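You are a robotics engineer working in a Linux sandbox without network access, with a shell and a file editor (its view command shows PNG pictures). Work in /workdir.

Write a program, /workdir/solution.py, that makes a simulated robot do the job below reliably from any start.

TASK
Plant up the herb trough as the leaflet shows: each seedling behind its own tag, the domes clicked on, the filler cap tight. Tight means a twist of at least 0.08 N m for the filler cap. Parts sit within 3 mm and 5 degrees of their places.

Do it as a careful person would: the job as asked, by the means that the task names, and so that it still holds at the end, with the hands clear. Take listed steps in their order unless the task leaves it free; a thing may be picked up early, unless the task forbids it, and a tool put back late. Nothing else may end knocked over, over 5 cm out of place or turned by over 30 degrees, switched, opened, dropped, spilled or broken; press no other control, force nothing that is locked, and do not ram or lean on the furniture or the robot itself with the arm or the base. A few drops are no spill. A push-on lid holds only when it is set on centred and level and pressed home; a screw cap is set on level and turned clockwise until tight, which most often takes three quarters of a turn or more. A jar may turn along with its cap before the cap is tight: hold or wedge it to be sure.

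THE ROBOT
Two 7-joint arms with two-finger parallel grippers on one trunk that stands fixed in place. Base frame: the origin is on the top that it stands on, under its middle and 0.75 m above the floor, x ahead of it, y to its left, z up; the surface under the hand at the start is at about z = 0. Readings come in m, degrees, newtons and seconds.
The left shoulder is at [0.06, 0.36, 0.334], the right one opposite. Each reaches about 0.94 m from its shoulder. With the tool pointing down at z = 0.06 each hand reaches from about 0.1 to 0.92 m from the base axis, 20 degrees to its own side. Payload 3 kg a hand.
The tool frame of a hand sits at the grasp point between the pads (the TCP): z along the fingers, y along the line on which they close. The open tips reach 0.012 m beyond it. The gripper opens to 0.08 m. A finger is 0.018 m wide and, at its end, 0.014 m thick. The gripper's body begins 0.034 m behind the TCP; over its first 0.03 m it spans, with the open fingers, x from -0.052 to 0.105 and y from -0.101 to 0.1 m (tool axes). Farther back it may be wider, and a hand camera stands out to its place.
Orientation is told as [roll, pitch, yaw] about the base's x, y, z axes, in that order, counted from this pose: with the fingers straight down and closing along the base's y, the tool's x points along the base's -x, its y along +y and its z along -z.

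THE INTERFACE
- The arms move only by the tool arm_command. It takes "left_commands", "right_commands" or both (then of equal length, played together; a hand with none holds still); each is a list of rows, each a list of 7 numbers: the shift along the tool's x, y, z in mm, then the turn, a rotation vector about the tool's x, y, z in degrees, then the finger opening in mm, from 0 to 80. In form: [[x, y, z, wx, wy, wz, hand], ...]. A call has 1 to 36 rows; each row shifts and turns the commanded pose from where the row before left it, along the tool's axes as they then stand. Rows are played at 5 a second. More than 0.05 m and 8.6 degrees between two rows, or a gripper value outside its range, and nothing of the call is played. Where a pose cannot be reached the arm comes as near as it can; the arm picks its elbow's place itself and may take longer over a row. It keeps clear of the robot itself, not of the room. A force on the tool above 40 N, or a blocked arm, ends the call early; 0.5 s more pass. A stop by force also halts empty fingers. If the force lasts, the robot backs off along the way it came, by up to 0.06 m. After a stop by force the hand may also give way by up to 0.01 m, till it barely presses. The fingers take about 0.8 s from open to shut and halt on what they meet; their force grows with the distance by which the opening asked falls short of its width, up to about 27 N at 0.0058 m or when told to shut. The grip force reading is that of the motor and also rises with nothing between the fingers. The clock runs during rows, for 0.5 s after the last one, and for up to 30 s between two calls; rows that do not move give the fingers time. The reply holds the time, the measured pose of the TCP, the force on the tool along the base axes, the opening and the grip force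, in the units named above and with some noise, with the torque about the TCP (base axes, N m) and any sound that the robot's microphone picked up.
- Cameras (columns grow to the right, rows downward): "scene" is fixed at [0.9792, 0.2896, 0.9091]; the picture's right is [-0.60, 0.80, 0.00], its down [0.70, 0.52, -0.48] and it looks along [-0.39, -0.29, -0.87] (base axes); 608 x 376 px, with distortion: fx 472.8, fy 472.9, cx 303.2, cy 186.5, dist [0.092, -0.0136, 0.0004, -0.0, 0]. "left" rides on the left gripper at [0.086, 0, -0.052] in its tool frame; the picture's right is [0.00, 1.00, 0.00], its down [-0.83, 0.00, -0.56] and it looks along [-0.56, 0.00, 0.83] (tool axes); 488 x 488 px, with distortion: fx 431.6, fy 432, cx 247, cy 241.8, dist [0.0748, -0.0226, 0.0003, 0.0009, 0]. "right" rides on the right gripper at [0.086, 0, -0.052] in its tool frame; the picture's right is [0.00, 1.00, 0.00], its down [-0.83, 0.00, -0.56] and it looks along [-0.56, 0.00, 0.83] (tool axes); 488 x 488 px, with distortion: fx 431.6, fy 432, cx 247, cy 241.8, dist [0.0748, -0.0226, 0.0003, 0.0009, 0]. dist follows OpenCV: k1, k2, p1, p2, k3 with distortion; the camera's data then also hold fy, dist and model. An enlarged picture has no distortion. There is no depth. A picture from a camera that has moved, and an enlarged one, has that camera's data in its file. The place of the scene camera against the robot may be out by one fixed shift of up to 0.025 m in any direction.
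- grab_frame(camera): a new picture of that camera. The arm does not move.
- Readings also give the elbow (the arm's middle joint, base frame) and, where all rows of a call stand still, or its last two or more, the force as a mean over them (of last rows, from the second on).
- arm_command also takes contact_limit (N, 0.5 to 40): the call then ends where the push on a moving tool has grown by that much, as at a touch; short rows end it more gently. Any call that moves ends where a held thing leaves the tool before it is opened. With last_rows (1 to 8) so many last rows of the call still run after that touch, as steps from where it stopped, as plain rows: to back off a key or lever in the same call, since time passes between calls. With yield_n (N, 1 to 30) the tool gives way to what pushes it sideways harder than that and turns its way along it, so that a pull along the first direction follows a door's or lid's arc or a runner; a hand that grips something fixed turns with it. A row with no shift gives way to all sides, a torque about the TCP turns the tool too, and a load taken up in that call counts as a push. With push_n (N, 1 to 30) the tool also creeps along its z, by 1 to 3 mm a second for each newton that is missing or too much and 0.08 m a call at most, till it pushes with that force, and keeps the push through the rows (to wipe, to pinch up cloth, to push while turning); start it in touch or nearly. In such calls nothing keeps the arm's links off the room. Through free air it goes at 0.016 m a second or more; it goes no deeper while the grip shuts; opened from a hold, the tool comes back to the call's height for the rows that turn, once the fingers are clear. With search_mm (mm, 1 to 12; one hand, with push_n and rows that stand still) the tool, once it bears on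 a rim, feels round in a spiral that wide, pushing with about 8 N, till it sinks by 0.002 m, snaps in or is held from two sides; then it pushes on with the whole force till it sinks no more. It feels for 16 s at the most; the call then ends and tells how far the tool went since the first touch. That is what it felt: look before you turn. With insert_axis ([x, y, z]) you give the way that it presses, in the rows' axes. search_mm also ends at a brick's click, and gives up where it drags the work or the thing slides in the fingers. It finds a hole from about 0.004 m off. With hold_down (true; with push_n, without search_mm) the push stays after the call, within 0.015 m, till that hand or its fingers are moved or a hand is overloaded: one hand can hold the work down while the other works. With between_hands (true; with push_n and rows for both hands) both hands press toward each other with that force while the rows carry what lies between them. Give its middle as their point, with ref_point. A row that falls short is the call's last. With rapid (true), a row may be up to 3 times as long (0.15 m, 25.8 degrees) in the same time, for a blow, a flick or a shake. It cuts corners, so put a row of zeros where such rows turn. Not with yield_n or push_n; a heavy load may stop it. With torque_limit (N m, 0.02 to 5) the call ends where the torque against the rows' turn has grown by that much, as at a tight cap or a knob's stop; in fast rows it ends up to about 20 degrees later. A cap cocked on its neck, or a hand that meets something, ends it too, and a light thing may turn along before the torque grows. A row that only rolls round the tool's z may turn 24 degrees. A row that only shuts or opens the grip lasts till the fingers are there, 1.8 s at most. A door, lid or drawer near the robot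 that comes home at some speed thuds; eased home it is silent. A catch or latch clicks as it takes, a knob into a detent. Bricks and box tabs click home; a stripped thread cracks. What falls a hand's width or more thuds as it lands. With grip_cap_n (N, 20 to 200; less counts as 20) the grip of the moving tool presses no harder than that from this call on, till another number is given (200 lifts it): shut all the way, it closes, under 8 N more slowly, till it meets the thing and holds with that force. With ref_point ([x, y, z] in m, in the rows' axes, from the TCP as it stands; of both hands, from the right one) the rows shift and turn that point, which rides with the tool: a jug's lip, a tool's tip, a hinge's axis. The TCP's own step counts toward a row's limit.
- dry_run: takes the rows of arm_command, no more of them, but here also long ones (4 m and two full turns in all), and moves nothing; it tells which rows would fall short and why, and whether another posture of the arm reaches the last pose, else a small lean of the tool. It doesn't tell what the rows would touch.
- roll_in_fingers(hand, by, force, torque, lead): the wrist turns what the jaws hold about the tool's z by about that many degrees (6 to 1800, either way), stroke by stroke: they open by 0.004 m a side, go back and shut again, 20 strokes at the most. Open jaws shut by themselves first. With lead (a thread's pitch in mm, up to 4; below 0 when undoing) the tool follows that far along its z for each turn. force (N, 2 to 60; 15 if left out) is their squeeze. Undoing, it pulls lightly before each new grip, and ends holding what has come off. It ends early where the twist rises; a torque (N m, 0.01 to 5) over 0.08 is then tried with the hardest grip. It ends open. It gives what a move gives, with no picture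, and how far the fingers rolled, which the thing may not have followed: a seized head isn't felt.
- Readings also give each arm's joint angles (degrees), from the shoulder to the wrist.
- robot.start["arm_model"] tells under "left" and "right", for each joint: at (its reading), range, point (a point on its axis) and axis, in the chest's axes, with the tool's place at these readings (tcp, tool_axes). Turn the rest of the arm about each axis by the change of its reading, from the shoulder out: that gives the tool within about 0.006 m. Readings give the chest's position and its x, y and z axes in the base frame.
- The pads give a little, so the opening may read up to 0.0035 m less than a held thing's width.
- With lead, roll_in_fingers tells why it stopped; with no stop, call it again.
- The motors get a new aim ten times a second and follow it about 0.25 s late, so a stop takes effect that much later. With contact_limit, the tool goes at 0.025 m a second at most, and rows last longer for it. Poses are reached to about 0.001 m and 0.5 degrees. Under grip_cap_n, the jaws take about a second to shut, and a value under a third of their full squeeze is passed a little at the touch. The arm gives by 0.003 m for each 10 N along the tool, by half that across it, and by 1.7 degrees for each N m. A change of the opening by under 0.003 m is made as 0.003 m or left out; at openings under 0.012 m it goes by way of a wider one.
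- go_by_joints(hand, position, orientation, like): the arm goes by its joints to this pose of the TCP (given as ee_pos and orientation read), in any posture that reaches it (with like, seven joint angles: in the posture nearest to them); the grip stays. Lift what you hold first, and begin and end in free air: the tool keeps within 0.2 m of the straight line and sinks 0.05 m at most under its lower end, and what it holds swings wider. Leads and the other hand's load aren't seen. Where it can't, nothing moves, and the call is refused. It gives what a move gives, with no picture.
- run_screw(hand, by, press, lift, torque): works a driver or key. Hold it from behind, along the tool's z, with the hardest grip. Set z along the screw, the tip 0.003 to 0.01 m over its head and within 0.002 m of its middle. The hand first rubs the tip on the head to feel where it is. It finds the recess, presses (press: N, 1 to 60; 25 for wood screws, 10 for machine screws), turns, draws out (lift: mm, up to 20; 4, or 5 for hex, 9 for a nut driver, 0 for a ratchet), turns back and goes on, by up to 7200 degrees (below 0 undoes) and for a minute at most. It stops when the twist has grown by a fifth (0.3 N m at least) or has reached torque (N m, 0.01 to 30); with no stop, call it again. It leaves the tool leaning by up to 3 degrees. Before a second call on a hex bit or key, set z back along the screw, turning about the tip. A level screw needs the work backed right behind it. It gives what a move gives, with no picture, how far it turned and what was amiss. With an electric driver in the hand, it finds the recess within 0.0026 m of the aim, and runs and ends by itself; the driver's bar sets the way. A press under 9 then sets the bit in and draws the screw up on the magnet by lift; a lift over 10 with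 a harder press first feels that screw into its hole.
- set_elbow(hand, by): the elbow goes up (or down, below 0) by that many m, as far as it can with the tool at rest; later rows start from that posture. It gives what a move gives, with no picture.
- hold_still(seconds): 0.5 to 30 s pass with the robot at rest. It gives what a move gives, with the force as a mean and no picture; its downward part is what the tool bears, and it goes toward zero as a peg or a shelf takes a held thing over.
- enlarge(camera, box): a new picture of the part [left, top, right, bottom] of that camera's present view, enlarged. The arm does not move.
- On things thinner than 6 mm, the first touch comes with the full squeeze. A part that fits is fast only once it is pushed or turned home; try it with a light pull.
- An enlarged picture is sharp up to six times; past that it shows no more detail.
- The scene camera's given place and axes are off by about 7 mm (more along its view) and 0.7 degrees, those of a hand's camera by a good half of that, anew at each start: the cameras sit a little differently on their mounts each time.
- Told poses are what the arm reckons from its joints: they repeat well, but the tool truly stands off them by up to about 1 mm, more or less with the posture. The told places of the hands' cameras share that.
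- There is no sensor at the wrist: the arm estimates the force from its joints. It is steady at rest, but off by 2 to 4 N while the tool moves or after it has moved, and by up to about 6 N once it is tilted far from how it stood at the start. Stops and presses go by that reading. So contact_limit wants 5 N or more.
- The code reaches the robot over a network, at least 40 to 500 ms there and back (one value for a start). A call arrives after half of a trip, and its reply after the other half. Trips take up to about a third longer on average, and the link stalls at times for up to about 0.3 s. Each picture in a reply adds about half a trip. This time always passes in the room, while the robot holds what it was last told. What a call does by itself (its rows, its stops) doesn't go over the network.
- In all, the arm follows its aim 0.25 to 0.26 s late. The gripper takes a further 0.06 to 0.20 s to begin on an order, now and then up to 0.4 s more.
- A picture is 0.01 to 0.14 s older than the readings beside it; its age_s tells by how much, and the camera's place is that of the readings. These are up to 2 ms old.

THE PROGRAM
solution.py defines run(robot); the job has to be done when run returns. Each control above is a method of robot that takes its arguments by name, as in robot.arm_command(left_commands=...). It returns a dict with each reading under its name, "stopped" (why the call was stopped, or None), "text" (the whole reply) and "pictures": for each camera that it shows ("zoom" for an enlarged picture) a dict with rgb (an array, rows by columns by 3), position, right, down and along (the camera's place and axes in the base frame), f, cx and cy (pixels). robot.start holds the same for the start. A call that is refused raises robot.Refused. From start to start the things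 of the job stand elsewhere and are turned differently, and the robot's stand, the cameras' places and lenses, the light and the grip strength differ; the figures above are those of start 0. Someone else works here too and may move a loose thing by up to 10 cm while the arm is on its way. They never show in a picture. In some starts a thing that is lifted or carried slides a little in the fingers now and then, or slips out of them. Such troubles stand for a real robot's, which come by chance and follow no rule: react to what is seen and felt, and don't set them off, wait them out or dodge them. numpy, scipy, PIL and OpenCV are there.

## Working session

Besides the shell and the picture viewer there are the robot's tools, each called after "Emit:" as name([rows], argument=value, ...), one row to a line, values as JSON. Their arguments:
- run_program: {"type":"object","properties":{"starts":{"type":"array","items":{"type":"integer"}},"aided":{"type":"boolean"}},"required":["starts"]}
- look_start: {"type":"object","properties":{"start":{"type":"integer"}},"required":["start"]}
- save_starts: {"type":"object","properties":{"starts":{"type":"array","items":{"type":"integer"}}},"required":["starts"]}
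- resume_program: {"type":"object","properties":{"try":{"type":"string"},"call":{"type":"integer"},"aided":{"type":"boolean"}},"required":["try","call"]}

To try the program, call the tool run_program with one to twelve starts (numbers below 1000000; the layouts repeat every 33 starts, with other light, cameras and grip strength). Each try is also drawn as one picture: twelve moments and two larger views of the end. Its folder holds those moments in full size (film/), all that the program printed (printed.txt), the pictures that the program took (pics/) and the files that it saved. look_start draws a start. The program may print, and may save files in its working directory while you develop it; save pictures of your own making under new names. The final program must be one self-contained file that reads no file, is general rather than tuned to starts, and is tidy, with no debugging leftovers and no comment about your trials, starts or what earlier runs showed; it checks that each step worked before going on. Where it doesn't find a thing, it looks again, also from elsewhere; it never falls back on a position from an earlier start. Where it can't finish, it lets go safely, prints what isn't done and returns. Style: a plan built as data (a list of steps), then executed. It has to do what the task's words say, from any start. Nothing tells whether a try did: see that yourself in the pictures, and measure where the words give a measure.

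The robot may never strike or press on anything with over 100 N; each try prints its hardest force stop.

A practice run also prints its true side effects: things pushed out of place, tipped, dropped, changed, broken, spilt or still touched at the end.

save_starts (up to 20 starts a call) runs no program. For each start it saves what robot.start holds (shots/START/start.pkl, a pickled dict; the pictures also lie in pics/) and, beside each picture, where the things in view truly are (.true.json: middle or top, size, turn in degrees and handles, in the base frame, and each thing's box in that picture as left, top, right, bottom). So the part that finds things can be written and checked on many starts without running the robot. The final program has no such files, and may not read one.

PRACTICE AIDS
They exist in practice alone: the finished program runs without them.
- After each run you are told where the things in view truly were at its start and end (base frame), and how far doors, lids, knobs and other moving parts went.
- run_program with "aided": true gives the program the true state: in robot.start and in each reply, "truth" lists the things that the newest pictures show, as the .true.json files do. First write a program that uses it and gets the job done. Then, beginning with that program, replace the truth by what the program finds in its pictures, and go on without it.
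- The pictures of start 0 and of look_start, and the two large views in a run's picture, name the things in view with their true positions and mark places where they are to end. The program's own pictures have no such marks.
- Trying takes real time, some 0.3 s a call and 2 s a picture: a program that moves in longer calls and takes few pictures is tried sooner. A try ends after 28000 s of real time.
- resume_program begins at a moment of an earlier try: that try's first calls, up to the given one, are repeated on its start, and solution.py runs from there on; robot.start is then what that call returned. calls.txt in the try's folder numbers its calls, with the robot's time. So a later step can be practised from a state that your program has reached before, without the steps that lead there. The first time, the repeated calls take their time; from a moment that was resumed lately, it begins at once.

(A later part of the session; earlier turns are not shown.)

```bash
cd /workdir && sed -n 1,330p src/e_job.py
```

```text
# ---------------------------------------------------------------- the job

@dataclass(frozen=True)
class Hold:
    """How a sort of part is held and set in."""
    at: tuple  # the point on the part down to which the fingertips reach
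    openings: tuple  # of the fingers: coming, holding and letting go
    width: float  # the opening that is read while it is held
    depth: float  # how far it sinks past what stands around its seat
    play: float  # how far off its foot may be as it enters
    spins: tuple = ()  # the tool's yaws on the part; none for a round part, which takes any
    leans: tuple = (0,)  # the tool's tilts on the part, about the line on which the fingers close


@dataclass(frozen=True)
class Step:
    """One part to be fitted."""
    part: str
    seat: tuple  # where it belongs: on the deck, or for the deck on the trough
    hold: Hold
    fasten: object  # the Job method that takes it the last stretch into its seat


LOOKOUTS = (  # rounds of the survey: the camera's distance and slant, and the places to look at
    (500, 0, ((500, -140), (390, -330), (520, -450), (470, 110), (510, 290))),
    (500, 0, ((270, -420), (640, -300), (380, -130), (620, -80))),
    (400, -20, ((590, 120), (590, 300), (420, 200), (560, 440))),
    (400, -20, ((520, -620), (550, -400), (550, -200), (550, -10))),
    (500, 0, ((300, 100), (300, 350), (660, 200), (660, -500))),
)
CALIBRATION_VIEWS = ((0, 55, 260), (75, 0, 230), (-75, 0, 230), (0, 20, 340))  # yaw, pitch, distance
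SLANTS = (0, -10, 10, -20, 20, -30, 30, -40, -55)
ALL_ROUND = tuple(range(0, 360, 15))
ATTEMPTS = 4


def tool_on(pose, hold, spin, lean):
    tips = 12 * np.cos(np.radians(lean)) + 9 * abs(np.sin(np.radians(lean)))
    return pose @ shift(*hold.at) @ shift(z=tips) @ turn(z=spin) @ turn(y=lean) @ DOWN


def swing_between(a, b):
    """The angle between the z axes of two poses."""
    return tilt_of(inv(a) @ b)


class Job:
    def __init__(self, robot):
        self.robot, self.scene = robot, Scene()
        self.troubles = (Trouble, robot.Refused)
        self.arms = {side: Arm(robot, side) for side in ("left", "right")}

    # ---- getting about

    def travel(self, arm, goal):
        """Goes up, across at the lowest height that clears all things, and down to the goal."""
        boxes = hand_boxes(arm.opening if not arm.load else arm.width)
        if arm.load:
            corners = carry(arm.grasp, arm.load.shape.corners)
            boxes.append([corners.min(axis=0), corners.max(axis=0)])
        obstacles = self.scene.obstacles(arm.load)
        lowest = min(arm.pose[2, 3], goal[2, 3])
        for height in np.arange(lowest, max(lowest, 420) + 1, 15):
            start, end = (at_height(pose, max(height, pose[2, 3])) for pose in (arm.pose, goal))
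            if all(clearance(pose, boxes, obstacles) > 16
                   for pose in [start] + arm.between(start, end, 20.0)):
                break
        arm.move(start, end, goal)

    def call_on(self, arm):
        """Takes the other arm out of this one's way."""
        for other in self.arms.values():
            if other is not arm and apart(other.pose, other.rest) > 30:
                self.travel(other, other.rest)
        return arm

    def nearest_arm(self, pose):
        """The nearest arm; one with an empty hand and a calibrated camera is preferred."""
        return min(self.arms.values(), key=lambda arm: (
            bool(arm.load), norm(pose[:3, 3] - arm.shoulder) + 200 * (arm.trim is None)))

    # ---- looking

    def view_from(self, arm, poses):
        """Takes a picture from the first of these poses that is clear and well within reach."""
        obstacles = self.scene.obstacles()
        pose = min(poses, key=lambda pose: (clearance(pose, hand_boxes(80), obstacles) < 25,
                                            max(arm.strain(pose), 0.82)))
        self.travel(self.call_on(arm), pose)
        return arm.look()

    def view_from_above(self, place, distance, slant=0):
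        arm, ground = self.nearest_arm(place), at_height(place, 0)
        return self.view_from(arm, [
            arm.facing(ground, arm.azimuth(ground), tilt_of(arm.mount) + slant + more, distance + extra)
            for extra in (0, 60, 120) for more in SLANTS if slant + more >= -40])

    def survey(self, wanted):
        """Looks over the table, from more and more places, until these things are found."""
        for distance, slant, places in LOOKOUTS:
            if any(thing.pose is None for thing in wanted):
                self.scene.take_in(*[self.view_from_above(shift(*place), distance, slant)
                                     for place in places])

    def locate(self, thing):
        """Makes sure of a thing's place from straight above it; searches for it if it is gone."""
        for _ in range(3):
            self.survey([thing])
            last = thing.pose
            if last is None:
                break
            for distance, slant in ((310 + thing.shape.radius / 2, 0), (420, -20), (500, 0)):
                if thing in self.scene.take_in(self.view_from_above(last, distance, slant)):
                    break
            else:
                thing.pose = None
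            if thing.pose is not None and apart(thing.pose, last) < 30:
                return
        raise Trouble(f"the {thing.kind.name} is not to be seen")

    def locate_trough(self):
        """Makes sure of the trough's place; the side with the emblem faces away from the robot."""
        scene = self.scene
        self.locate(scene.trough)
        pose = shift(*scene.trough.pose[:2, 3]) @ turn(z=yaw_of(scene.trough.pose) % 180)
        if scene.deck.state == "seated":
            scene.put(scene.deck, pose @ shift(z=DECK_LEVEL))
        scene.trough.pose = pose

    def calibrate(self, arm):
        """Finds how the camera sits on its mount, from views of the deck from several sides."""
        deck, sightings = self.scene.deck, []
        for yaw, pitch, distance in CALIBRATION_VIEWS:
            view = self.view_from(arm, [
                arm.facing(deck.pose, arm.azimuth(deck.pose) + share * (yaw + WRIST_MIDDLE[arm.side] / 3),
                           max(pitch + slant, -15), distance)
                for slant in SLANTS for share in (1, 0.7, 0.4)])
            sightings.append(fit_afresh(view, DECK, deck.pose, leeway(15, 1),
                                        self.scene.known(deck, self.scene.trough), reach=16))
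        sightings = [sighting for sighting in sightings if sighting.score > 0.7]
        if len(sightings) < 3:
            raise Trouble("the deck is not where it was")
        arm.trim, pose = camera_trim(sightings)
        self.scene.put(deck, pose)

    def sight_deck(self, view):
        """Refreshes the seated deck's place from a close view."""
        deck = self.scene.deck
        sighting = fit(view, DECK, deck.pose, leeway((3, 3, 0.4), (0.15, 0.15, 1.5)),
                       self.scene.known(deck, self.scene.trough), reach=7)
        if sighting.score < 0.5:
            raise Stuck("the trough is not where it was")
        self.scene.put(deck, sighting.pose)

    def sight_load(self, arm, view):
        """Refreshes how the held thing sits in the fingers."""
        thing = arm.load
        shape = PINCHED if thing.shape is SEEDLING else thing.shape

        def fit_from(pose, slides, swing):
            pivot = arm.pose[:3, 3] - pose[:3, 3]
            return fit(view, shape, pose, leeway(slides, (0.5, swing, 0.5), arm.pose, pivot))

        best = fit_from(arm.pose @ arm.grasp, (0.3, 0.7, 0.8), 0.4)
        if best.score < 0.85:
            swings = (0,) if thing.kind.standing else (0, -4, 4, -9, 9, -15, 15)
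            slips = [shift(z=-drop) @ arm.pose @ turn(y=swing) @ arm.grasp
                     for drop in (-3, 0, 3, 6, 9) for swing in swings]
            slips.sort(key=lambda pose: Outline(view, shape, pose, ()).slide(1.5))
            slipped = max((fit_from(pose, (0.5, 0.5, 2), 0.4 + max(swings) / 10) for pose in slips[-3:]),
                          key=score_of)
            if slipped.score > best.score + 0.1 + swing_between(slipped.pose, best.pose) / 100:
                best = slipped
        if arm.width < 1 or (shape is PINCHED and best.score < 0.35):
            thing.pose, thing.state, arm.load = None, "loose", None
            raise Trouble(f"the {thing.kind.name} has slipped out of the fingers")
        if best.score > 0.35:
            thing.pose, arm.grasp = best.pose, inv(arm.pose) @ best.pose

    # ---- picking and setting down

    def choose(self, thing, hold, targets, leans, shunned):
        """An arm, the thing's pose in its fingers, and the thing's pose at one of the targets."""
        around = self.scene.obstacles(thing)

        def merit(arm, tool, opening):
            strain = max(arm.strain(tool), arm.strain(shift(z=50) @ tool))
            boxes = hand_boxes(opening)
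            lowest = min(carry(tool, box(*np.transpose(each)))[:, 2].min() for each in boxes)
            if strain > 1.3 or tilt_of(tool @ DOWN) > 78 or lowest < FLOOR or arm.wrist(tool)[2] < 110:
                return -np.inf
            room = min(clearance(shift(z=up) @ tool, boxes, around) for up in (0, 25, 55))
            if room < 0 or norm(around - arm.wrist(tool), axis=1).min() < 70:
                return -np.inf
            failed = sum(norm(turn_of(inv(pose) @ tool)) < 20 for pose in shunned)
            return (min(room, 4 + room / 5) - 3 * strain - 4 * failed - tilt_of(tool @ DOWN) / 15
                    - norm(tool[:3, 3] - arm.shoulder) / 150)

        options, spins = [], hold.spins or ALL_ROUND
        arms = [arm for arm in self.arms.values() if arm.trim is not None]
        for arm, lean in itertools.product(arms, leans):
            picks = [tool_on(thing.pose, hold, spin, lean) for spin in spins]
            picks = [(merit(arm, tool, hold.openings[0]), tool) for tool in picks]
            for target in targets if max(m for m, _ in picks) > -np.inf else ():
                places = [tool_on(target, hold, spin, lean) for spin in spins]
                places = [(merit(arm, tool, hold.openings[2]), tool) for tool in places]
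                pairs = zip(picks, places) if hold.spins else itertools.product(picks, places)
                options += [(a + b + min(a, b), arm, lean, pick, place)
                            for (a, pick), (b, place) in pairs if a + b > -np.inf]
        beyond = set()
        for _, arm, lean, pick, place in sorted(options, key=lambda option: -option[0]):
            for tool in (pick, place) if not {id(pick), id(place)} & beyond else ():
                if not self.call_on(arm).can_reach(shift(z=70) @ tool, tool):
                    beyond.add(id(tool))
            if not {id(pick), id(place)} & beyond:
                if not hold.spins:
                    thing.pose = pick @ inv(tool_on(np.eye(4), hold, 0, lean))
                return arm, inv(pick) @ thing.pose, place @ inv(pick) @ thing.pose
        raise Trouble(f"the {thing.kind.name} is out of reach")

    def pick(self, arm, thing, hold, grasp):
        """Takes the thing so that it sits at that pose in the tool frame, and lifts it."""
        def aim():
            sighting = self.scene.follow(arm.look(), thing)
            if sighting.score < 0.5:
                raise Trouble(f"the {thing.kind.name} is not where it was")
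            thing.pose = settled(sighting.pose, thing.pose, hold)
            return thing.pose @ inv(grasp)

        coming, holding, _ = hold.openings
        arm.opening = float(coming)
        self.travel(arm, shift(z=55) @ thing.pose @ inv(grasp))
        for height in (24, 0):
            goal = aim()
            if apart(goal, arm.pose) > 2.5:
                arm.move(at_height(goal, arm.pose[2, 3]))
            if arm.lower(shift(z=height) @ goal, 4.0, 8):
                if arm.pose[2, 3] > goal[2, 3] + 4:
                    raise Trouble(f"the hand met something on its way to the {thing.kind.name}")
                arm.move(shift(z=1) @ arm.pose)
        arm.grip(holding)
        if abs(arm.width - hold.width) > 0.5 + min(2.5, hold.width / 2):
            arm.grip(coming)
            raise Trouble(f"the fingers did not close on the {thing.kind.name}")
        arm.load, arm.origin, thing.state = thing, thing.pose, "held"
        arm.grasp = shift(*carry(inv(arm.pose), goal[:3, 3]) * (1, 0, 1)) @ grasp
        self.scene.vacate(thing)
        arm.lower(shift(z=22) @ goal, 4.0, 30)
        arm.move(shift(z=45) @ goal)
        self.sight_load(arm, arm.look())

    def let_go(self, arm, opening, rise=60):
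        """Opens the fingers and draws the hand straight up."""
        arm.grip(opening)
        if arm.load:
            arm.load.pose, arm.load.state, arm.load = arm.pose @ arm.grasp, "loose", None
        arm.move(shift(z=rise) @ arm.pose)

    def set_down(self, arm, target, hold):
        """Stands the held thing on the ground at that pose."""
        self.travel(arm, shift(z=35) @ target @ inv(arm.grasp))
        for _ in range(2):
            self.sight_load(arm, arm.look())
            arm.move(shift(z=10) @ target @ inv(arm.grasp))
        arm.lower(shift(z=-2) @ target @ inv(arm.grasp), 1.0, 6)
        self.let_go(arm, hold.openings[0], 80)

    def stand_up(self, thing, hold, shunned):
        """Stands a thing that lies on its side on a free spot."""
        spots = [shift(*spot) for spot in self.scene.free_spots(thing)]
        arm, grasp, target = self.choose(thing, hold, spots, (45, 55, 65, 75, -45, -55, -65, -75),
                                         shunned)
        shunned.append(thing.pose @ inv(grasp))
        self.pick(arm, thing, hold, grasp)
        shunned.pop()
        self.set_down(arm, target, hold)

    # ---- fitting a part

    def seat(self, step):
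        """The pose in which the step's part belongs; seedlings and domes go by their pot."""
        scene = self.scene
        if step.part == "deck":
            return scene.trough.pose @ shift(*step.seat)
        pose = scene.deck.pose @ shift(*step.seat)
        for pot in scene.known():
            if pot.shape is POT and pot.state == "seated" and apart(pot.pose, pose) < 10:
                pose[:2, 3] = carry(pot.pose, [0, 0, 48])[:2]
        return pose

    def aim(self, arm, step, spin):
        """Looks at the held part and at its seat, and gives the tool pose that would seat it."""
        view, scene = arm.look(), self.scene
        self.sight_load(arm, view)
        if arm.load is not scene.deck:
            self.sight_deck(view)
        for pot in scene.known():
            if pot.shape is POT and pot.state == "seated" and apart(pot.pose, self.seat(step)) < 10:
                sighting = fit(view, POT, pot.pose, leeway((1, 1, 0.1), 0.1),
                               scene.known(pot, scene.trough))
                if sighting.score > 0.6 and sighting.outline.seen > 0.25:
                    pot.pose = sighting.pose
        return self.seat(step) @ turn(z=spin) @ inv(arm.grasp)

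    def set_in(self, arm, step, spin):
        depth = step.hold.depth
        self.travel(arm, shift(z=depth + 25) @ self.seat(step) @ turn(z=spin) @ inv(arm.grasp))
        for _ in range(4):
            goal = self.aim(arm, step, spin)
            over = shift(z=depth + 5) @ goal
            off = (over @ arm.grasp - arm.load.pose)[:3, 3]
            if norm(off[:2]) < step.hold.play and norm(off) < 3 and swing_between(over, arm.pose) < 1.2:
                break
            arm.move(over)
        step.fasten(self, arm, goal, step.hold)

    def rest_in(self, arm, goal, hold):
        """Lowers a part until it rests in its seat."""
        if not arm.lower(shift(z=7) @ goal, 3.0, 7):
            arm.lower(shift(z=-1.5) @ goal, 1.0, 6)
        for reach in (2.5, 4.0):
            if arm.pose[2, 3] - goal[2, 3] > 2.2:
                arm.jiggle(reach, reach / 3, 6)
        self.expect_at(arm, goal, 3.0)

    def plant(self, arm, goal, hold):
        """Lowers a seedling onto the floor of its pot without pressing it."""
        arm.lower(shift(z=0.5) @ goal, 2.5, 6)
```

```bash
cd /workdir && sed -n 331,800p src/e_job.py
```

```text
        self.expect_at(arm, goal, 8.0)

    def push_in(self, arm, goal, hold):
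        """Pushes a tag's stem down its socket, feeling for the slot if it meets the rim."""
        if arm.lower(shift(z=hold.depth - 6) @ goal, 0.8, 6):
            arm.play([arm.pose] * 3, push_n=10, search_mm=4)
        self.expect_at(arm, goal, hold.depth - 2)
        arm.lower(at_height(arm.pose, goal[2, 3] - 5), 1.2, 14)
        self.expect_at(arm, goal, 8.0)

    def click_on(self, arm, goal, hold):
        """Presses a dome onto its pot, giving way sideways, until it is heard to snap."""
        arm.lower(shift(z=14) @ goal, 4.0, 7)
        self.expect_at(arm, goal, 18.0)
        for press in (lambda: arm.lower(shift(z=-3) @ goal, 1.0, 6),
                      lambda: arm.play([arm.pose] * 8, push_n=30, yield_n=2),
                      lambda: arm.lower(shift(z=-25) @ arm.pose, 1.0, 34)):
            press()
            if "snap" in arm.text:
                arm.play(arm.route([shift(z=GIVE * max(arm.force[2], 0.0)) @ arm.pose], 2.0))
                return
            self.expect_at(arm, goal, 7.0)
        raise Stuck("the dome did not snap on")

    def screw_on(self, arm, goal, hold):
        """Sets the cap on the neck and turns it until the twist shows that it is tight."""
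        arm.lower(shift(z=3) @ goal, 0.8, 6)
        self.expect_at(arm, goal, 7.5)
        arm.read(self.robot.roll_in_fingers(hand=arm.side, by=900, torque=0.14, lead=3))
        arm.opening = arm.width
        if "torque asked" not in arm.stopped:
            raise Trouble("the cap did not come tight")

    @staticmethod
    def expect_at(arm, goal, within):
        if arm.pose[2, 3] - goal[2, 3] > within:
            raise Stuck(f"the {arm.load.kind.name} did not go down into its seat")

    def sits(self, view, thing, step):
        """Whether the picture shows the part in its seat."""
        scene = self.scene
        if thing is scene.deck:
            sighting = fit_afresh(view, DECK, self.seat(step), leeway(4, 2), (), reach=8)
        else:
            self.sight_deck(view)
            sighting = fit(view, thing.shape, self.seat(step), leeway((1, 1, 0.5), 1.5),
                           scene.known(thing, scene.trough))
        level = at_height(upright(sighting.pose), self.seat(step)[2, 3])
        raised = abs(carry(sighting.pose - level, thing.shape.corners)[:, 2]).max()
        if sighting.score < 0.45 or raised > 2.8 or paint_share(sighting, thing.kind) < 0.1:
            return False
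        thing.pose, thing.state = level, "seated"
        return True

    def check_seated(self, arm, thing, step):
        if not (self.sits(arm.look(), thing, step)
                or self.sits(self.view_from_above(thing.pose, 300), thing, step)):
            raise Trouble(f"the {thing.kind.name} does not sit in its place")

    def fit_part(self, step, shunned):
        """One attempt at a step."""
        scene, hold = self.scene, step.hold
        spare = [thing for thing in scene.things
                 if thing.kind.name == step.part and thing.state == "loose"]
        thing = min(spare, key=lambda thing: 999 if thing.pose is None else
                    500 * (tilt_of(thing.pose) > 45) + apart(thing.pose, scene.deck.pose) / 2)
        if thing is scene.deck:
            self.locate(thing)
        for arm in self.arms.values():
            if arm.trim is None and (thing is not scene.deck or arm is self.nearest_arm(thing.pose)):
                self.calibrate(arm)
        if thing is scene.deck:
            self.locate_trough()
        else:
            self.locate(thing)
        if tilt_of(thing.pose) > 45:
            self.stand_up(thing, hold, shunned)
            self.locate(thing)
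        arm, grasp, target = self.choose(thing, hold, [self.seat(step)], hold.leans, shunned)
        spin = yaw_of(inv(self.seat(step)) @ target)
        shunned.append(thing.pose @ inv(grasp))
        self.pick(arm, thing, hold, grasp)
        shunned.pop()
        for tries_left in (2, 1, 0):
            try:
                self.set_in(arm, step, spin)
                break
            except Stuck as trouble:
                print(f"{step.part}: {trouble}")
                if not tries_left:
                    raise
                arm.move(shift(z=step.hold.depth + 10) @ arm.pose)
                if "trough" in str(trouble):
                    self.locate_trough()
                    self.call_on(arm)
        self.let_go(arm, hold.openings[2], 130 if thing is scene.deck else 60)
        self.check_seated(arm, thing, step)

    def recover(self, step):
        """After trouble: gets the hands up and clear, and puts back what is held."""
        for arm in self.arms.values():
            with suppress(*self.troubles):
                if arm.pose[2, 3] < 200:
                    arm.move(shift(z=50) @ arm.pose)
            with suppress(Trouble):
                if arm.load:
                    self.sight_load(arm, arm.look())
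            if arm.load:
                self.set_down(arm, arm.origin, step.hold)

    def carry_out(self, step):
        shunned = []
        for attempt in range(ATTEMPTS):
            try:
                if attempt:
                    self.recover(step)
                    self.locate_trough()
                self.fit_part(step, shunned)
                return True
            except self.troubles as trouble:
                print(f"{step.part}: {trouble}")
        with suppress(*self.troubles):
            self.recover(step)
        return False

    def withdraw(self):
        self.call_on(None)


GIVE = 0.35  # mm that the arm gives for each newton along the tool


def settled(pose, last, hold):
    """A measured pose, without the slight tilt and the spin that a round thing can't show."""
    if not hold.spins:
        pose = pose @ turn(z=yaw_of(inv(pose) @ last))
    return upright(pose) if tilt_of(pose) < 5 and hold is not FIN else pose


# ---------------------------------------------------------------- the plan

FIN = Hold((15, HOLE_Y, 2), (30, 0, 24), 4.7, 6, 0.8, spins=(90, -90))
KNURL = Hold((0, 0, 4.5), (39, 0, 46), 28.6, 9.2, 0.8)
COLLAR = Hold((0, 0, 44), (66, 0, 56), 47.8, 38.5, 1.5, leans=(0, -15, 15, -30, 30, -45, 45))
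PLUG = Hold((0, 0, 28.5), (50, 29.5, 41), 30, 26.5, 1.2)
PLATE = Hold((0, 0, 24), (20, 0, 12), 2.4, 17, 0.7, spins=(0, 180))
KNOB = Hold((0, 0, 71.5), (34, 0, 30), 12.8, 52, 0.9)

PLAN = [
    Step("deck", (0, 0, DECK_LEVEL), FIN, Job.rest_in),
    Step("filler cap", (NECK_X, HOLE_Y, 1), KNURL, Job.screw_on),
    *(Step("pot", (x, HOLE_Y, -38.5), COLLAR, Job.rest_in) for x in HOLES.values()),
    *(Step(f"{herb} seedling", (x, HOLE_Y, -12), PLUG, Job.plant) for herb, x in HOLES.items()),
    *(Step(f"{herb} tag", (x, SOCKET_Y, -9), PLATE, Job.push_in) for herb, x in HOLES.items()),
    *(Step("dome", (x, HOLE_Y, 4), KNOB, Job.click_on) for x in HOLES.values()),
]


def run(robot):
    job = Job(robot)
    job.survey(job.scene.things)
    left_over = list(itertools.dropwhile(job.carry_out, PLAN))
    job.withdraw()
    print("Not done: " + ", ".join(step.part for step in left_over) if left_over else "All done.")
```

```bash
cd /workdir && cat dev_wrap.py res.sh ed.py l3.py mv.py t_lib.py
```

```text
# ---- development wrapper
import pickle, time, traceback, builtins
np.set_printoptions(precision=1, suppress=True, linewidth=200)
_f = open('log.txt', 'w'); _D = dict(n=0, quiet=0, truth={}, t0=time.time(), t=0); _P = open('log.pkl', 'wb')
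def _log(*a): _f.write(' '.join(map(str, a)) + '\n'); _f.flush()
def print(*a): _log('PRINT', *a); builtins.print(_D['n'], *a)
def _ps(p): return f'{p[:3,3]} y{yaw_of(p):.1f} l{lean_and_yaw(p)[0][:2]}'
class _Robot:
    def __init__(s, r): s.r = r; s.start = r.start; s.Refused = r.Refused
    def __getattr__(s, name):
        def call(**k):
            _D['n'] += 1
            try: r = getattr(s.r, name)(**k)
            except Exception as e: _log('   ', _D['n'], name, 'REFUSED', e); raise
            side = k.get('hand') or k.get('camera') or ('left' if 'left_commands' in k else 'right')
            if name == 'dry_run': _log('   ', _D['n'], 'dry', r['text']); return r
            _D['t'] = r.get('time', _D['t'])
            if r.get('pictures'): _D['truth'] = r.get('truth') or []; _D['pic'] = _D['n']
            if name == 'arm_command' or name not in ('grab_frame', 'enlarge'):
                ex = [l for l in r['text'].split('\n') if not l.startswith(('left_', 'right_', 'time', 'chest')) and l.strip() and 'truth' not in l and 'joints allow' not in l]
                _log('   ', _D['n'], name[:4], side[0], len(k.get(side + '_commands', '')), {a: b for a, b in k.items() if 'commands' not in a} or '', np.array(r[side + '_ee_pos']) * 1000, np.array(r[side + '_orientation']), 'F', np.array(r[side + '_contact_force']), 'w%.1f g%.1f' % (r[side + '_grip_width'] * 1000, r[side + '_grip_force']), ' | '.join(ex)[:300])
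            return r
        return call
_look = Arm.look
def _look2(arm, *a, **k):
    v = _look(arm, *a, **k); v.n = _D['n']
    pic = dict(v.picture); pic['rgb'] = cv2.imencode('.png', pic['rgb'])[1]
    pickle.dump(dict(what='pic', n=v.n, side=arm.side, pic=pic, pose=arm.pose, width=arm.width, trim=arm.trim, truth=_D['truth'], things=[(t.kind.name, _sn(t.shape), t.pose, t.state) for t in _D['job'].scene.things]), _P); _P.flush()
    if arm.load: _log('  held', v.n, _tr(arm.load.shape, arm.load.pose))
    return v
Arm.look = _look2
def _sn(shape):
    for k in KINDS.values():
        if shape is k.shape: return k.name
        if shape is k.standing: return k.name + '+'
    return 'rack' if shape is RACK else 'pinched' if shape is PINCHED else '?'
def _tr(shape, pose):
    if shape is PINCHED: shape = SEEDLING
    word = _sn(shape).strip('+').split()[-1].replace('pot', 'wick')
    c = carry(pose, KINDS[_sn(shape).strip('+')].shape.middle) if _sn(shape) not in ('?', 'rack') else pose[:3, 3]
    q = [t for t in _D['truth'] if word in t['name'] and 'leaflet' not in t['name']]
    if not q: return ''
    t = min(q, key=lambda t: norm(c - np.array(t['centre']) * 1000))
    return f"ERR {c - np.array(t['centre']) * 1000} ty{t['yaw']:.0f} tt{t['tilt']}"
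_fit = fit
def fit(view, shape, guess, prior, others=(), reach=0.0):
    s = _fit(view, shape, guess, prior, others, reach)
    if not _D['quiet']:
        _log('  fit', getattr(view, 'n', 0), _sn(shape), '%.2f %.2f n%d' % (s.score, s.outline.seen, len(s.outline.points)), _ps(s.pose), 'd', (s.pose - guess)[:3, 3], _tr(shape, s.pose))
        pickle.dump(dict(what='fit', n=getattr(view, 'n', 0), shape=_sn(shape), guess=guess, prior=prior, reach=reach, others=[(_sn(o.shape), o.pose) for o in others], pose=s.pose, score=s.score, ctx=_D.get('ctx')), _P)
    return s
def _wrap(cls, name, quiet=False, after=None):
    f = getattr(cls, name)
    def g(self, *a, **k):
        _log('>', name, *[x.part + str(x.seat) if isinstance(x, Step) else x.kind.name if isinstance(x, Thing) else x.side for x in a if isinstance(x, (Step, Thing, Arm))], 't%.0f r%.0f' % (_D['t'], time.time() - _D['t0']))
        _D['quiet'] += quiet; old = _D.get('ctx'); _D['ctx'] = name
        try: r = f(self, *a, **k)
        finally: _D['quiet'] -= quiet; _D['ctx'] = old
        if after: after(self, r)
        return r
    setattr(cls, name, g)
def _scene(sc, r):
    last = _D.setdefault('last', {})
    for t in sc.things:
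        o = last.get(t)
        if (o is None) != (t.pose is None) or (o is not None and t.state == 'loose' and norm(o - t.pose) > 12): _log('  scene', t.kind.name, None if t.pose is None else _ps(t.pose))
        last[t] = t.pose
    if sc.missing(): _log('  missing', [t.kind.name for t in sc.missing()])
_wrap(Scene, 'take_in', True, _scene)
_wrap(Job, 'calibrate', after=lambda j, r: _log('  trims', [None if a.trim is None else (a.trim[:3, 3], turn_of(a.trim).round(2).tolist()) for a in j.arms.values()]))
for _n in ('fit_part', 'choose', 'pick', 'stand_up', 'set_in', 'check_seated', 'recover', 'sight_load', 'inspect', 'put_down'):
    if hasattr(Job, _n): _wrap(Job, _n)
_init = Job.__init__
def _init2(self, r): _D['job'] = self; _init(self, r)
Job.__init__ = _init2
_play = Arm.play
def _play2(arm, poses, **k):
    _play(arm, poses, **k)
    if 0: _log('  off', (arm.pose - poses[-1])[:3, 3], turn_of(arm.pose @ inv(poses[-1])))
Arm.play = _play2
import io
def _statics():
    d = {'k' + n: k for n, k in KINDS.items()}
    d.update({'s' + n: k.shape for n, k in KINDS.items()}); d.update({'t' + n: k.standing for n, k in KINDS.items() if k.standing}); d['rack'] = RACK
    return d
class _Pk(pickle.Pickler):
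    def persistent_id(s, o):
        if isinstance(o, (Kind, Shape)): return next(n for n, v in _statics().items() if v is o)
class _Up(pickle.Unpickler):
    def persistent_load(s, n): return _statics()[n]
_carry_out = Job.carry_out
def _carry2(job, step):
    i = [k for k, s in enumerate(PLAN) if s is step][0]
    st = dict(job.robot.start); st['pictures'] = {k: {a: b for a, b in p.items() if a != 'rgb'} for k, p in st['pictures'].items()}
    with open(f'state{i}.pkl', 'wb') as f:
        _Pk(f).dump(dict(i=i, n=_D['n'], start=st, things=[vars(t) for t in job.scene.things], scene={k: v for k, v in vars(job.scene).items() if k not in ('things', 'trough', 'deck', 'leaflet')}, arms={s: {k: v for k, v in vars(a).items() if k != 'robot'} for s, a in job.arms.items()}))
    _log('STEP', i, step.part, 'call', _D['n'], 't%.0f r%.0f' % (_D['t'], time.time() - _D['t0']))
    if i > _D.get('stop', 99): raise SystemError('dev stop')
    return _carry_out(job, step)
Job.carry_out = _carry2
_run = run
def _resume(robot, blob):
    s = _Up(io.BytesIO(blob)).load(); robot.start = s['start']; _D['n'] = s['n']
    job = Job(robot)
    while len(job.scene.things) < len(s['things']): job.scene.things.append(Thing(None, None))
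    for t, v in zip(job.scene.things, s['things']): vars(t).update(v)
    vars(job.scene).update(s['scene'])
    for k, v in s['arms'].items(): vars(job.arms[k]).update(v)
    if 'hook' in _D: return _D['hook'](job)
    print([st.part for st in itertools.dropwhile(job.carry_out, PLAN[s['i']:])]); job.withdraw()
def run(robot):
    try: _resume(_Robot(robot), _D['blob']) if 'blob' in _D else _run(_Robot(robot))
    except Exception: _log(traceback.format_exc()); builtins.print(traceback.format_exc()[-400:])
#!/bin/sh
# res.sh run start step [stop] [extra.py]: dev build that resumes at that step
cd /workdir; d=$(ls -d runs/$(printf %03d $1)_start$2)
./build.sh dev $5
python - <<PY
import base64
b=open('$d/state$3.pkl','rb').read()
open('solution.py','a').write(f"import base64\n_D['blob']=base64.b64decode({base64.b64encode(b)!r})\n_D['stop']=${4:-99}\n")
PY
echo $d; grep "^STEP $3 " $d/log.txt
A,B,C,D,E=('/workdir/src/'+n for n in ('a_head.py','b_shapes.py','c_vision.py','d_arm.py','e_job.py'))
def sub(path, old, new, count=1):
    s=open(path).read()
    assert old in s, (path, old[:60])
    open(path,'w').write(s.replace(old,new,count))
def cut(path, a, b, new):
    s=open(path).read(); i=s.index(a); j=s.index(b,i) if b else len(s)
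    open(path,'w').write(s[:i]+new+s[j:])
"""l3.py run start:a-b ... compact log"""
import re,sys
for a in sys.argv[2:]:
    s,r=a.split(':');lo,hi=map(int,r.split('-'));n=0;out=[];best={}
    for l in open(f'runs/{int(sys.argv[1]):03d}_start{s}/log.txt'):
        m=re.match(r'    (\d+) |  (?:fit|held) (\d+)',l)
        if m: n=int(m[1] or m[2])
        if not lo<=n<=hi or l.startswith(('  held','> take','> sight','> choose','> fit_p')) or 'every row' in l: continue
        l=re.sub(r' +',' ',l.strip()).replace('[ ','[').replace(' ]',']')
        l=re.sub(r'stopped in row (\d+) \(\w+ hand\): the force on the tool changed by as much as was asked',r'TOUCH\1',l)
        l=re.sub(r'; the commanded pose.*|stops so far: \d+| g[\d.]+| ty-?\d+| n\d+| t\d+ r\d+|\(.*, .*\)','',l).replace("{'contact_limit': ",'{').replace('arm_ ','').replace('. ',' ').replace('.]',']')
        if l.startswith('fit'):
            m=re.match(r'fit (\d+ \D+) ([\d.]+)',l);k=m[1]
            if k in best:
                if float(m[2])>=best[k][0]: out[best[k][1]]=l;best[k][0]=float(m[2])
                continue
            best[k]=[float(m[2]),len(out)]
        out.append(l)
    print('==',a);print('\n'.join(x[:170] for x in out))
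"""mv.py run start:a-b start:n,n ..."""
from t_lib import *
import sys,os
ims=[];k=float(os.environ.get('K',.75))
for a in sys.argv[2:]:
    s,ns=a.split(':');pics,fits=R(sys.argv[1],s)
    ns=[n for part in ns.split(',') for n in pics if int(part.split('-')[0])<=n<=int(part.split('-')[-1])]
    for n in ns:
        im=cv2.resize(V(pics[n]).picture['rgb'],None,fx=k,fy=k,interpolation=cv2.INTER_AREA);best={}
        for f in fits:
            if f['n']==n and f['score']>=best.get(f['shape'],f)['score']: best[f['shape']]=f
        for f in best.values(): draw(im,refit(pics,f),k)
        cv2.putText(im,f"{s}/{n} "+' '.join(f"{a[-4:]}{f['score']:.2f}" for a,f in best.items()),(3,14),0,.5,(255,255,0),1);ims.append(im)
mont(ims,min(len(ims),int(1960/488/k)),'v/a.png')
import pickle,time,types
exec(''.join(open('src/'+f).read() for f in ('a_head.py','b_shapes.py','c_vision.py')))
from mont import mont
np.set_printoptions(precision=2,suppress=True,linewidth=170)
def L(s,r='011'): return pickle.load(open(f'runs/{r}_start{s}/log.pkl','rb'))
SS=(0,2,5,9,13,21,22,28)
def fingers(pose,width,m):
    out=[]
    for s in(-1,1):
        y=width/2
        pts=np.vstack([box((-9-m,9+m),(y-m,y+14+m),(12+m,)),box((-12-m,12+m),(y-m,y+25+m),(-22,-34))])*(1,s,1)
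        out.append(Solid(carry(pose,pts)))
    return out
def view_of(e,trim=None): return View(e['pic'],np.eye(4) if trim is None else trim,fingers(e['pose'],e['width'],8 if trim is None else 1.5))
def shape_of(n):
    if 'leaflet' in n: return None
    for k,s in (('trough',TROUGH),('deck',DECK),('cap',CAP),('wick',POT),('seedling',SEEDLING),('dome',DOME)):
        if k in n: return s
    if 'tag' in n: return KINDS[n].standing
def true_pose(t):
    s=shape_of(t['name']);c=np.array(t['centre'])*1000
    return shift(*c)@turn(z=t['yaw'])@shift(*-s.middle)
def draw(im,sg,k=1):
    o=sg.outline
    if not len(o.points): return
    uv=o.view.project(carry(sg.pose,o.points));ok=(abs(o.misses(sg.pose))<.4+.7/o.scale)&(o.contrast>.2)
    for a,g in zip(uv,ok): cv2.circle(im,tuple(int(round(((x+.5)*k-.5)*8)) for x in a),7,(0,255,0) if g else (255,0,0),-1,cv2.LINE_AA,3)
import json
from mont import load
def start_entries(s):
    st=load(s);out=[]
    for side in('left','right'):
        r,p,y=st[side+'_orientation'];pose=shift(*(1000*np.array(st[side+'_ee_pos'])))@turn(z=y)@turn(y=p)@turn(x=r)@DOWN
        out.append(dict(tag='start',side=side,pic=st['pictures'][side],pose=pose,width=80,truth=json.load(open(f'shots/{s}/pics/000_{side}.true.json'))['things']))
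    return out

def kind_of(n):
    if 'leaflet' in n: return 'leaflet'
    return {'herb trough':'trough','pot deck':'deck','wick pot':'pot','clear dome':'dome'}.get(n,n)
from tab import T
def crop(sg,r=None,k=320,label=''):
    v=sg.outline.view;c=carry(sg.pose,sg.shape.middle);u=v.project(c[None])[0];h=(r or sg.shape.radius*1.25)*v.scale(c);z=k/2/h
    M=np.array([[z,0,k/2-u[0]*z],[0,z,k/2-u[1]*z]])
    im=cv2.warpAffine(v.picture['rgb'],M,(k,k),flags=cv2.INTER_CUBIC);o=sg.outline
    if len(o.points):
        uv=v.project(carry(sg.pose,o.points));ok=(abs(o.misses(sg.pose))<.4+.7/o.scale+o.doubts)
        for a,g,c in zip(uv,ok,o.contrast): cv2.circle(im,tuple(int(round(x*8)) for x in M@np.r_[a,1]),8,((0,255,0) if c>.25 else (0,128,255)) if g and c>.1 else (255,0,0),-1,cv2.LINE_AA,3)
    cv2.putText(im,f'{label} {sg.score:.2f} {o.seen:.2f}',(3,14),0,.45,(255,255,0),1);return im
import glob
def R(run,s):
    f=open(glob.glob(f'runs/{int(run):03d}_start{s}/log.pkl')[0],'rb');pics={};fits=[]
    while True:
        try: e=pickle.load(f)
        except Exception: break
        if e['what']=='pic': pics[e['n']]=e
        else: fits.append(e)
    return pics,fits
def SH(n): return PINCHED if n in('?','pinched') else RACK if n=='rack' else KINDS[n[:-1]].standing if n.endswith('+') else KINDS[n].shape
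def V(e):
    p=dict(e['pic']);p['rgb']=cv2.imdecode(p['rgb'],1)
    return View(p,np.eye(4) if e['trim'] is None else e['trim'],fingers(e['pose'],e['width'],7 if e['trim'] is None else .7))
def OT(f): return [Thing(None,SH(n),p) for n,p in f['others']]
def refit(pics,f): return fit(V(pics[f['n']]),SH(f['shape']),f['guess'],f['prior'],OT(f),f['reach'])
def climb(mk,par,cases,steps=(.4,.2,.2,.1)):
    def val(p):
        sh=mk(**p);tot=0
        for v,g,pr,o in cases:
            s=fit(v,sh,g,pr,o);m=s.outline.misses(s.pose)
            tot+=np.mean(np.clip(s.outline.contrast/.3,0,1)*np.exp(-(m/(.3+s.outline.doubts/2))**2))
        return tot/len(cases)
    best=val(par);print(best)
    for st in steps:
        for k in par:
            for d in(st,-st):
                moved=False
                while True:
                    q={**par,k:round(par[k]+d,2)};b=val(q)
                    if b<=best+5e-4: break
                    par,best,moved=q,b,True
                if moved: break
        print(round(best,3),par)
    return mk(**par)
exec(open('src/d_arm.py').read()+open('src/e_job.py').read())
def held_test(run,s,quiet=False):
    pics,fits=R(run,s);seen=set();out=[];arm=None
    for f in fits:
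        if f['ctx']=='sight_load' and f['n'] not in seen:
            seen.add(f['n']);e=pics[f['n']];nm=[t for t in e['things'] if t[3]=='held'][0][0]
            if arm is None or arm.load.kind.name!=nm or f['n']-last>6: arm=types.SimpleNamespace(grasp=inv(e['pose'])@f['guess'],load=Thing(KINDS[nm],KINDS[nm].shape))
            arm.pose=e['pose'];arm.width=e['width'];last=f['n'];v=V(e)
            try: Job.sight_load(None,arm,v)
            except Trouble as t: out.append((f['n'],nm,None,0,None));continue
            c=carry(arm.load.pose,arm.load.shape.middle);q=[t for t in e['truth'] if kind_of(t['name'])==nm]
            err=min([c-np.array(t['centre'])*1000 for t in q],key=norm) if q else np.zeros(3)
            sg=fit(v,PINCHED if arm.load.shape is SEEDLING else arm.load.shape,arm.load.pose,leeway(.01,.01))
            out.append((f['n'],nm,err,sg.score,sg))
    return out
```

```bash
cd /workdir && cat x_grip.py; ls runs | tail -30; ls runs/025_start14 | head -40; df -h . | tail -1
```

```text
def run(robot):
    def fm(r): return f"{r['right_grip_width']*1000:.1f}/{r['right_grip_force']:.0f}"+('!'+r['stopped'].split()[3] if r['stopped'] else '')
    T=[robot.start['time']]
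    def go(ops, d=(0,0,0), **k):
        r=robot.arm_command(right_commands=[[*d,0,0,0,o] for o in ops], **k);T.append(r['time']);return fm(r)
    def z(): return [round(t['centre'][2]*1000) for t in robot.grab_frame(camera='right')['truth'] if t['name']=='red kale seedling']
    for op in (32.6,32.3,32.0):
        go([36]);a=go([op]);b=go([op]*5,(0,0,-3));h=z()
        r=robot.arm_command(right_commands=[[x,0,0,0,0,0,op] for x in (8,-16,16,-16,8)]) if h[0]>40 else None
        print(op,a,b,h,r and fm(r),z());go([op]*5,(0,0,3))
    go([40],grip_cap_n=20)
    for pre,op in VAR:
        out=[]
        for _ in range(5):
            go([pre])
            out.append(go([op])+'(%.1f) '%(T[-1]-T[-2])+fm(robot.hold_still(seconds=.5))+' '+go([op]*3))
        print(pre,op,' | '.join(out))
    go([50])
VAR=[(36,32),(36,31.6),(50,31),(36,31),(50,30),(36,30)]
022_start0
022_start13
022_start2
022_start21
022_start22
022_start4
022_start8
022_start9
023_start22
024_start22
025_start0
025_start10
025_start11
025_start12
025_start13
025_start14
025_start15
025_start18
025_start19
025_start2
025_start4
025_start7
026_start13
027_start13
028_start13
029_start1
029_start15
029_start18
029_start19
029_start9
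calls.txt
film
film.png
log.pkl
log.txt
pics
printed.txt
solution.py
state0.pkl
state1.pkl
state10.pkl
state11.pkl
state12.pkl
state13.pkl
state2.pkl
state3.pkl
state4.pkl
state5.pkl
state6.pkl
state7.pkl
state8.pkl
state9.pkl
/dev/vda        252G  4.0G   78G   5% /
```

```bash
cd /workdir && for s in 0 2 4 7 10 11 12 13 14 15 18 19; do echo "-- $s: $(tr '\n' '|' < runs/025_start$s/printed.txt | cut -c1-700)"; done
```

```text
-- 0: 345 dome: the dome is out of reach|351 dome: the dome is out of reach|357 dome: the dome is out of reach|363 dome: the dome is out of reach|364 Not done: dome|
-- 2: 33 deck: the deck is out of reach|374 All done.|
-- 4: 341 dome: the dome is out of reach|347 dome: the dome is out of reach|353 dome: the dome is out of reach|359 dome: the dome is out of reach|360 Not done: dome|
-- 7: 37 deck: stopped in row 14 (right hand): the held thing left the tool; the commanded pose is now the measured one|417 All done.|
-- 10: 365 All done.|
-- 11: 207 red kale seedling: the hand met something on its way to the red kale seedling|222 red kale seedling: the hand met something on its way to the red kale seedling|235 red kale seedling: the hand met something on its way to the red kale seedling|348 dome: the dome did not go down into its seat|431 All done.|
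-- 12: 64 filler cap: the hand met something on its way to the filler cap|69 filler cap: the filler cap is out of reach|73 filler cap: the filler cap is out of reach|77 filler cap: the filler cap is out of reach|78 Not done: filler cap, pot, pot, pot, basil seedling, chive seedling, red kale seedling, basil tag, chive tag, red kale tag, dome, dome, dome|
-- 13: 25 deck: the deck is out of reach|72 filler cap: the hand met something on its way to the filler cap|111 pot: the fingers did not close on the pot|243 red kale seedling: the fingers did not close on the red kale seedling|428 All done.|
-- 14: 146 pot: stopped in row 3 (right hand): the held thing left the tool; the commanded pose is now the measured one|395 dome: the hand met something on its way to the dome|451 dome: the trough is not to be seen|499 dome: the trough is not to be seen|547 dome: the trough is not to be seen|548 Not done: dome|
-- 15: 136 pot: the fingers did not close on the pot|406 All done.|
-- 18: 187 chive seedling: stopped in row 14 (left hand): the held thing left the tool; the commanded pose is now the measured one|244 chive seedling: the trough is not to be seen|292 chive seedling: the trough is not to be seen|340 chive seedling: the trough is not to be seen|341 Not done: chive seedling, red kale seedling, basil tag, chive tag, red kale tag, dome, dome, dome|
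-- 19: 158 basil seedling: the basil seedling has slipped out of the fingers|409 All done.|
```

```bash
cd /workdir && python l3.py 25 14:385-412 18:178-200; python mv.py 25 14:398-406 18:190-198
```

```text
== 14:385-412
fit 385 deck 1.00 0.27 [506.3 -121.7 59.5] y86.2 l[0 0.2] d [-0.3 0.3 -0] ERR [-0.7 0.3 -0.5] tt0
fit 385 dome 0.86 1.00 [496.2 -140.7 63.6] y86.3 l[1.4 -0.3] d [-0.2 0.1 0] ERR [-1 -0.6 0.1] tt0
STEP 13 dome call 385
386 r 19 [400.4 -558.3 360] [0.1 0.1 -0.2] F [-2 -0.3 -2.1] w30.0
387 l 15 [480.3 258.4 244.1] [-0.2 34.3 -13.4] F [0 -2.7 -2.3] w12.4
> stand_up dome
> pick left dome
391 l 34 [494.4 331.7 89.4] [-0.9 -35.6 -132.4] F [-0.7 -2.1 -1.6] w34.3
fit 392 dome 0.86 1.00 [437 269.9 31.7] y-132.9 l[-63.9 60.9] d [-0.1 0.1 -0.1] ERR [0.6 -0 0] tt90
393 l 8 {8} [495.6 332.1 58.1] [-1 -33.2 -133] F [-0.1 -2.4 -0.7] w34.3
fit 394 dome 0.94 0.91 [436.9 269.7 32.8] y-132.9 l[-64.5 61.5] d [-0.1 -0.3 0] ERR [0.5 -0.3 0.4] tt90
395 l 7 {8} [496.4 331.8 38.9] [-1 -33.5 -133] F [-0.2 -0.7 -1.2] w34.3 TOUCH7
PRINT dome: the hand met something on its way to the dome
> recover dome
396 l 3 [496.8 332.7 88.3] [-1.4 -33.8 -132.7] F [0.3 -1.5 -2.3] w34.3
397 l 36 [398.3 557 360.5] [-0.1 -0.1 0] F [-0.3 -1.9 -1.1] w34.3
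398 r 20 [542.6 -101.2 294.3] [-0.4 34.4 28] F [-2.3 -1.4 -0.4] w30.0
scene trough None
missing ['trough']
400 r 8 [440.2 -156 322.5] [0 13.9 28.2] F [-2 0.3 -1] w30.0
missing ['trough']
402 r 9 [542.9 -100.7 408.6] [-0.5 33.9 27.7] F [-3 -1.2 -0.7] w30.0
missing ['trough']
404 r 4 [536.1 -120.5 409] [0.5 34.3 26.9] F [-2.6 0.8 -1.9] w30.0
406 r 12 [431 -325.1 407.8] [0.1 33.7 5.4] F [-1.6 0.6 -1.4] w30.0
408 r 10 [561.4 -457.6 409] [0 33.9 -10.8] F [-2.9 0.6 -0.9] w30.0
410 r 12 [399.7 -557.4 361.5] [0.1 -0.2 -0.2] F [-0.8 -0.1 -1] w30.0
411 l 20 [508.7 87.9 409.5] [-0.3 34.2 -31.2] F [0.5 -1.7 -0.5] w34.3
== 18:178-200
178 l 3 [577.3 333.5 100.3] [0.2 -0.3 -149.1] F [-0.1 -0.7 3.3] w50.1
fit 179 basil seedling 0.97 1.00 [576.5 333.8 4.7] y-149.4 l[-0.2 0.4] d [-0 -0 0] ERR [0.7 -0.1 -1.8] tt0
180 l 8 {8} [576.3 332.5 69.5] [0 0.1 -149.1] F [-0.3 -1.5 1.3] w50.1
fit 181 basil seedling 0.98 1.00 [576.7 334.1 4.6] y-122.2 l[-0.1 0.2] d [-0 -0 0] ERR [0.8 0.2 -1.9] tt0
182 l 7 {8} [576.6 334.3 44.8] [-0.5 0 -149.1] F [-1.2 -0.1 1.2] w50.1
183 l 3 [576.7 334.2 45] [-0.3 -0.4 -149.1] F [-0.7 -1.9 3.7] w29.8
184 l 6 {30} [576.3 334.3 67.2] [-0.4 0 -149.1] F [-1.1 -0.8 -0.5] w29.8
185 l 3 [576 334.1 89.8] [0.2 -0.2 -149.2] F [0.9 -0.6 1] w29.8
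fit 186 pinched 1.00 0.72 [575.8 333.6 48.9] y-149.1 l[-0.5 0.2] d [-0.4 -0.2 -0.1] ERR [-0.2 -0.1 -2.6] tt1
> set_in left chive seedling
187 l 27 [545.6 153.4 137.2] [-0.2 0 -124.5] F [-0.1 0.4 1.3] w29.1 heard: thud | stopped in row 14 (left hand): the held thing left the tool
PRINT chive seedling: stopped in row 14 (left hand): the held thing left the tool
> recover chive seedling
188 l 4 [545.3 153.1 187.6] [-0.2 0 -124.6] F [-0.7 -0.5 0.2] w29.1
fit 189 pinched 0.41 0.60 [539.7 144.8 151.2] y-124.5 l[-11.8 8.2] d [0.6 0.3 0.1] ERR [-5.9 -14.8 146.7] tt0
190 l 28 [401.4 557.8 361.4] [0 0.1 0.1] F [-0.6 0.6 -0.2] w29.1
191 r 23 [551.6 -22.5 293.1] [-0.3 34.2 34.2] F [-1.5 0.1 -2.4] w41.4
scene trough None
scene chive seedling None
missing ['trough', 'chive seedling']
193 r 8 [457 -87.2 324.2] [0.2 14.4 34.2] F [-0.4 0.5 -0.9] w41.4
missing ['trough', 'chive seedling']
195 r 7 [492.7 -62.9 409.5] [-0.1 24.2 34.4] F [-1.3 -0.2 -1.8] w41.4
missing ['trough', 'chive seedling']
197 r 7 [536.5 -119.5 408.5] [0.1 34 26.6] F [0.1 1 -1.3] w41.4
199 r 12 [430.7 -324.7 408.2] [0 34 4.9] F [-0.2 0.5 -2] w41.4
```

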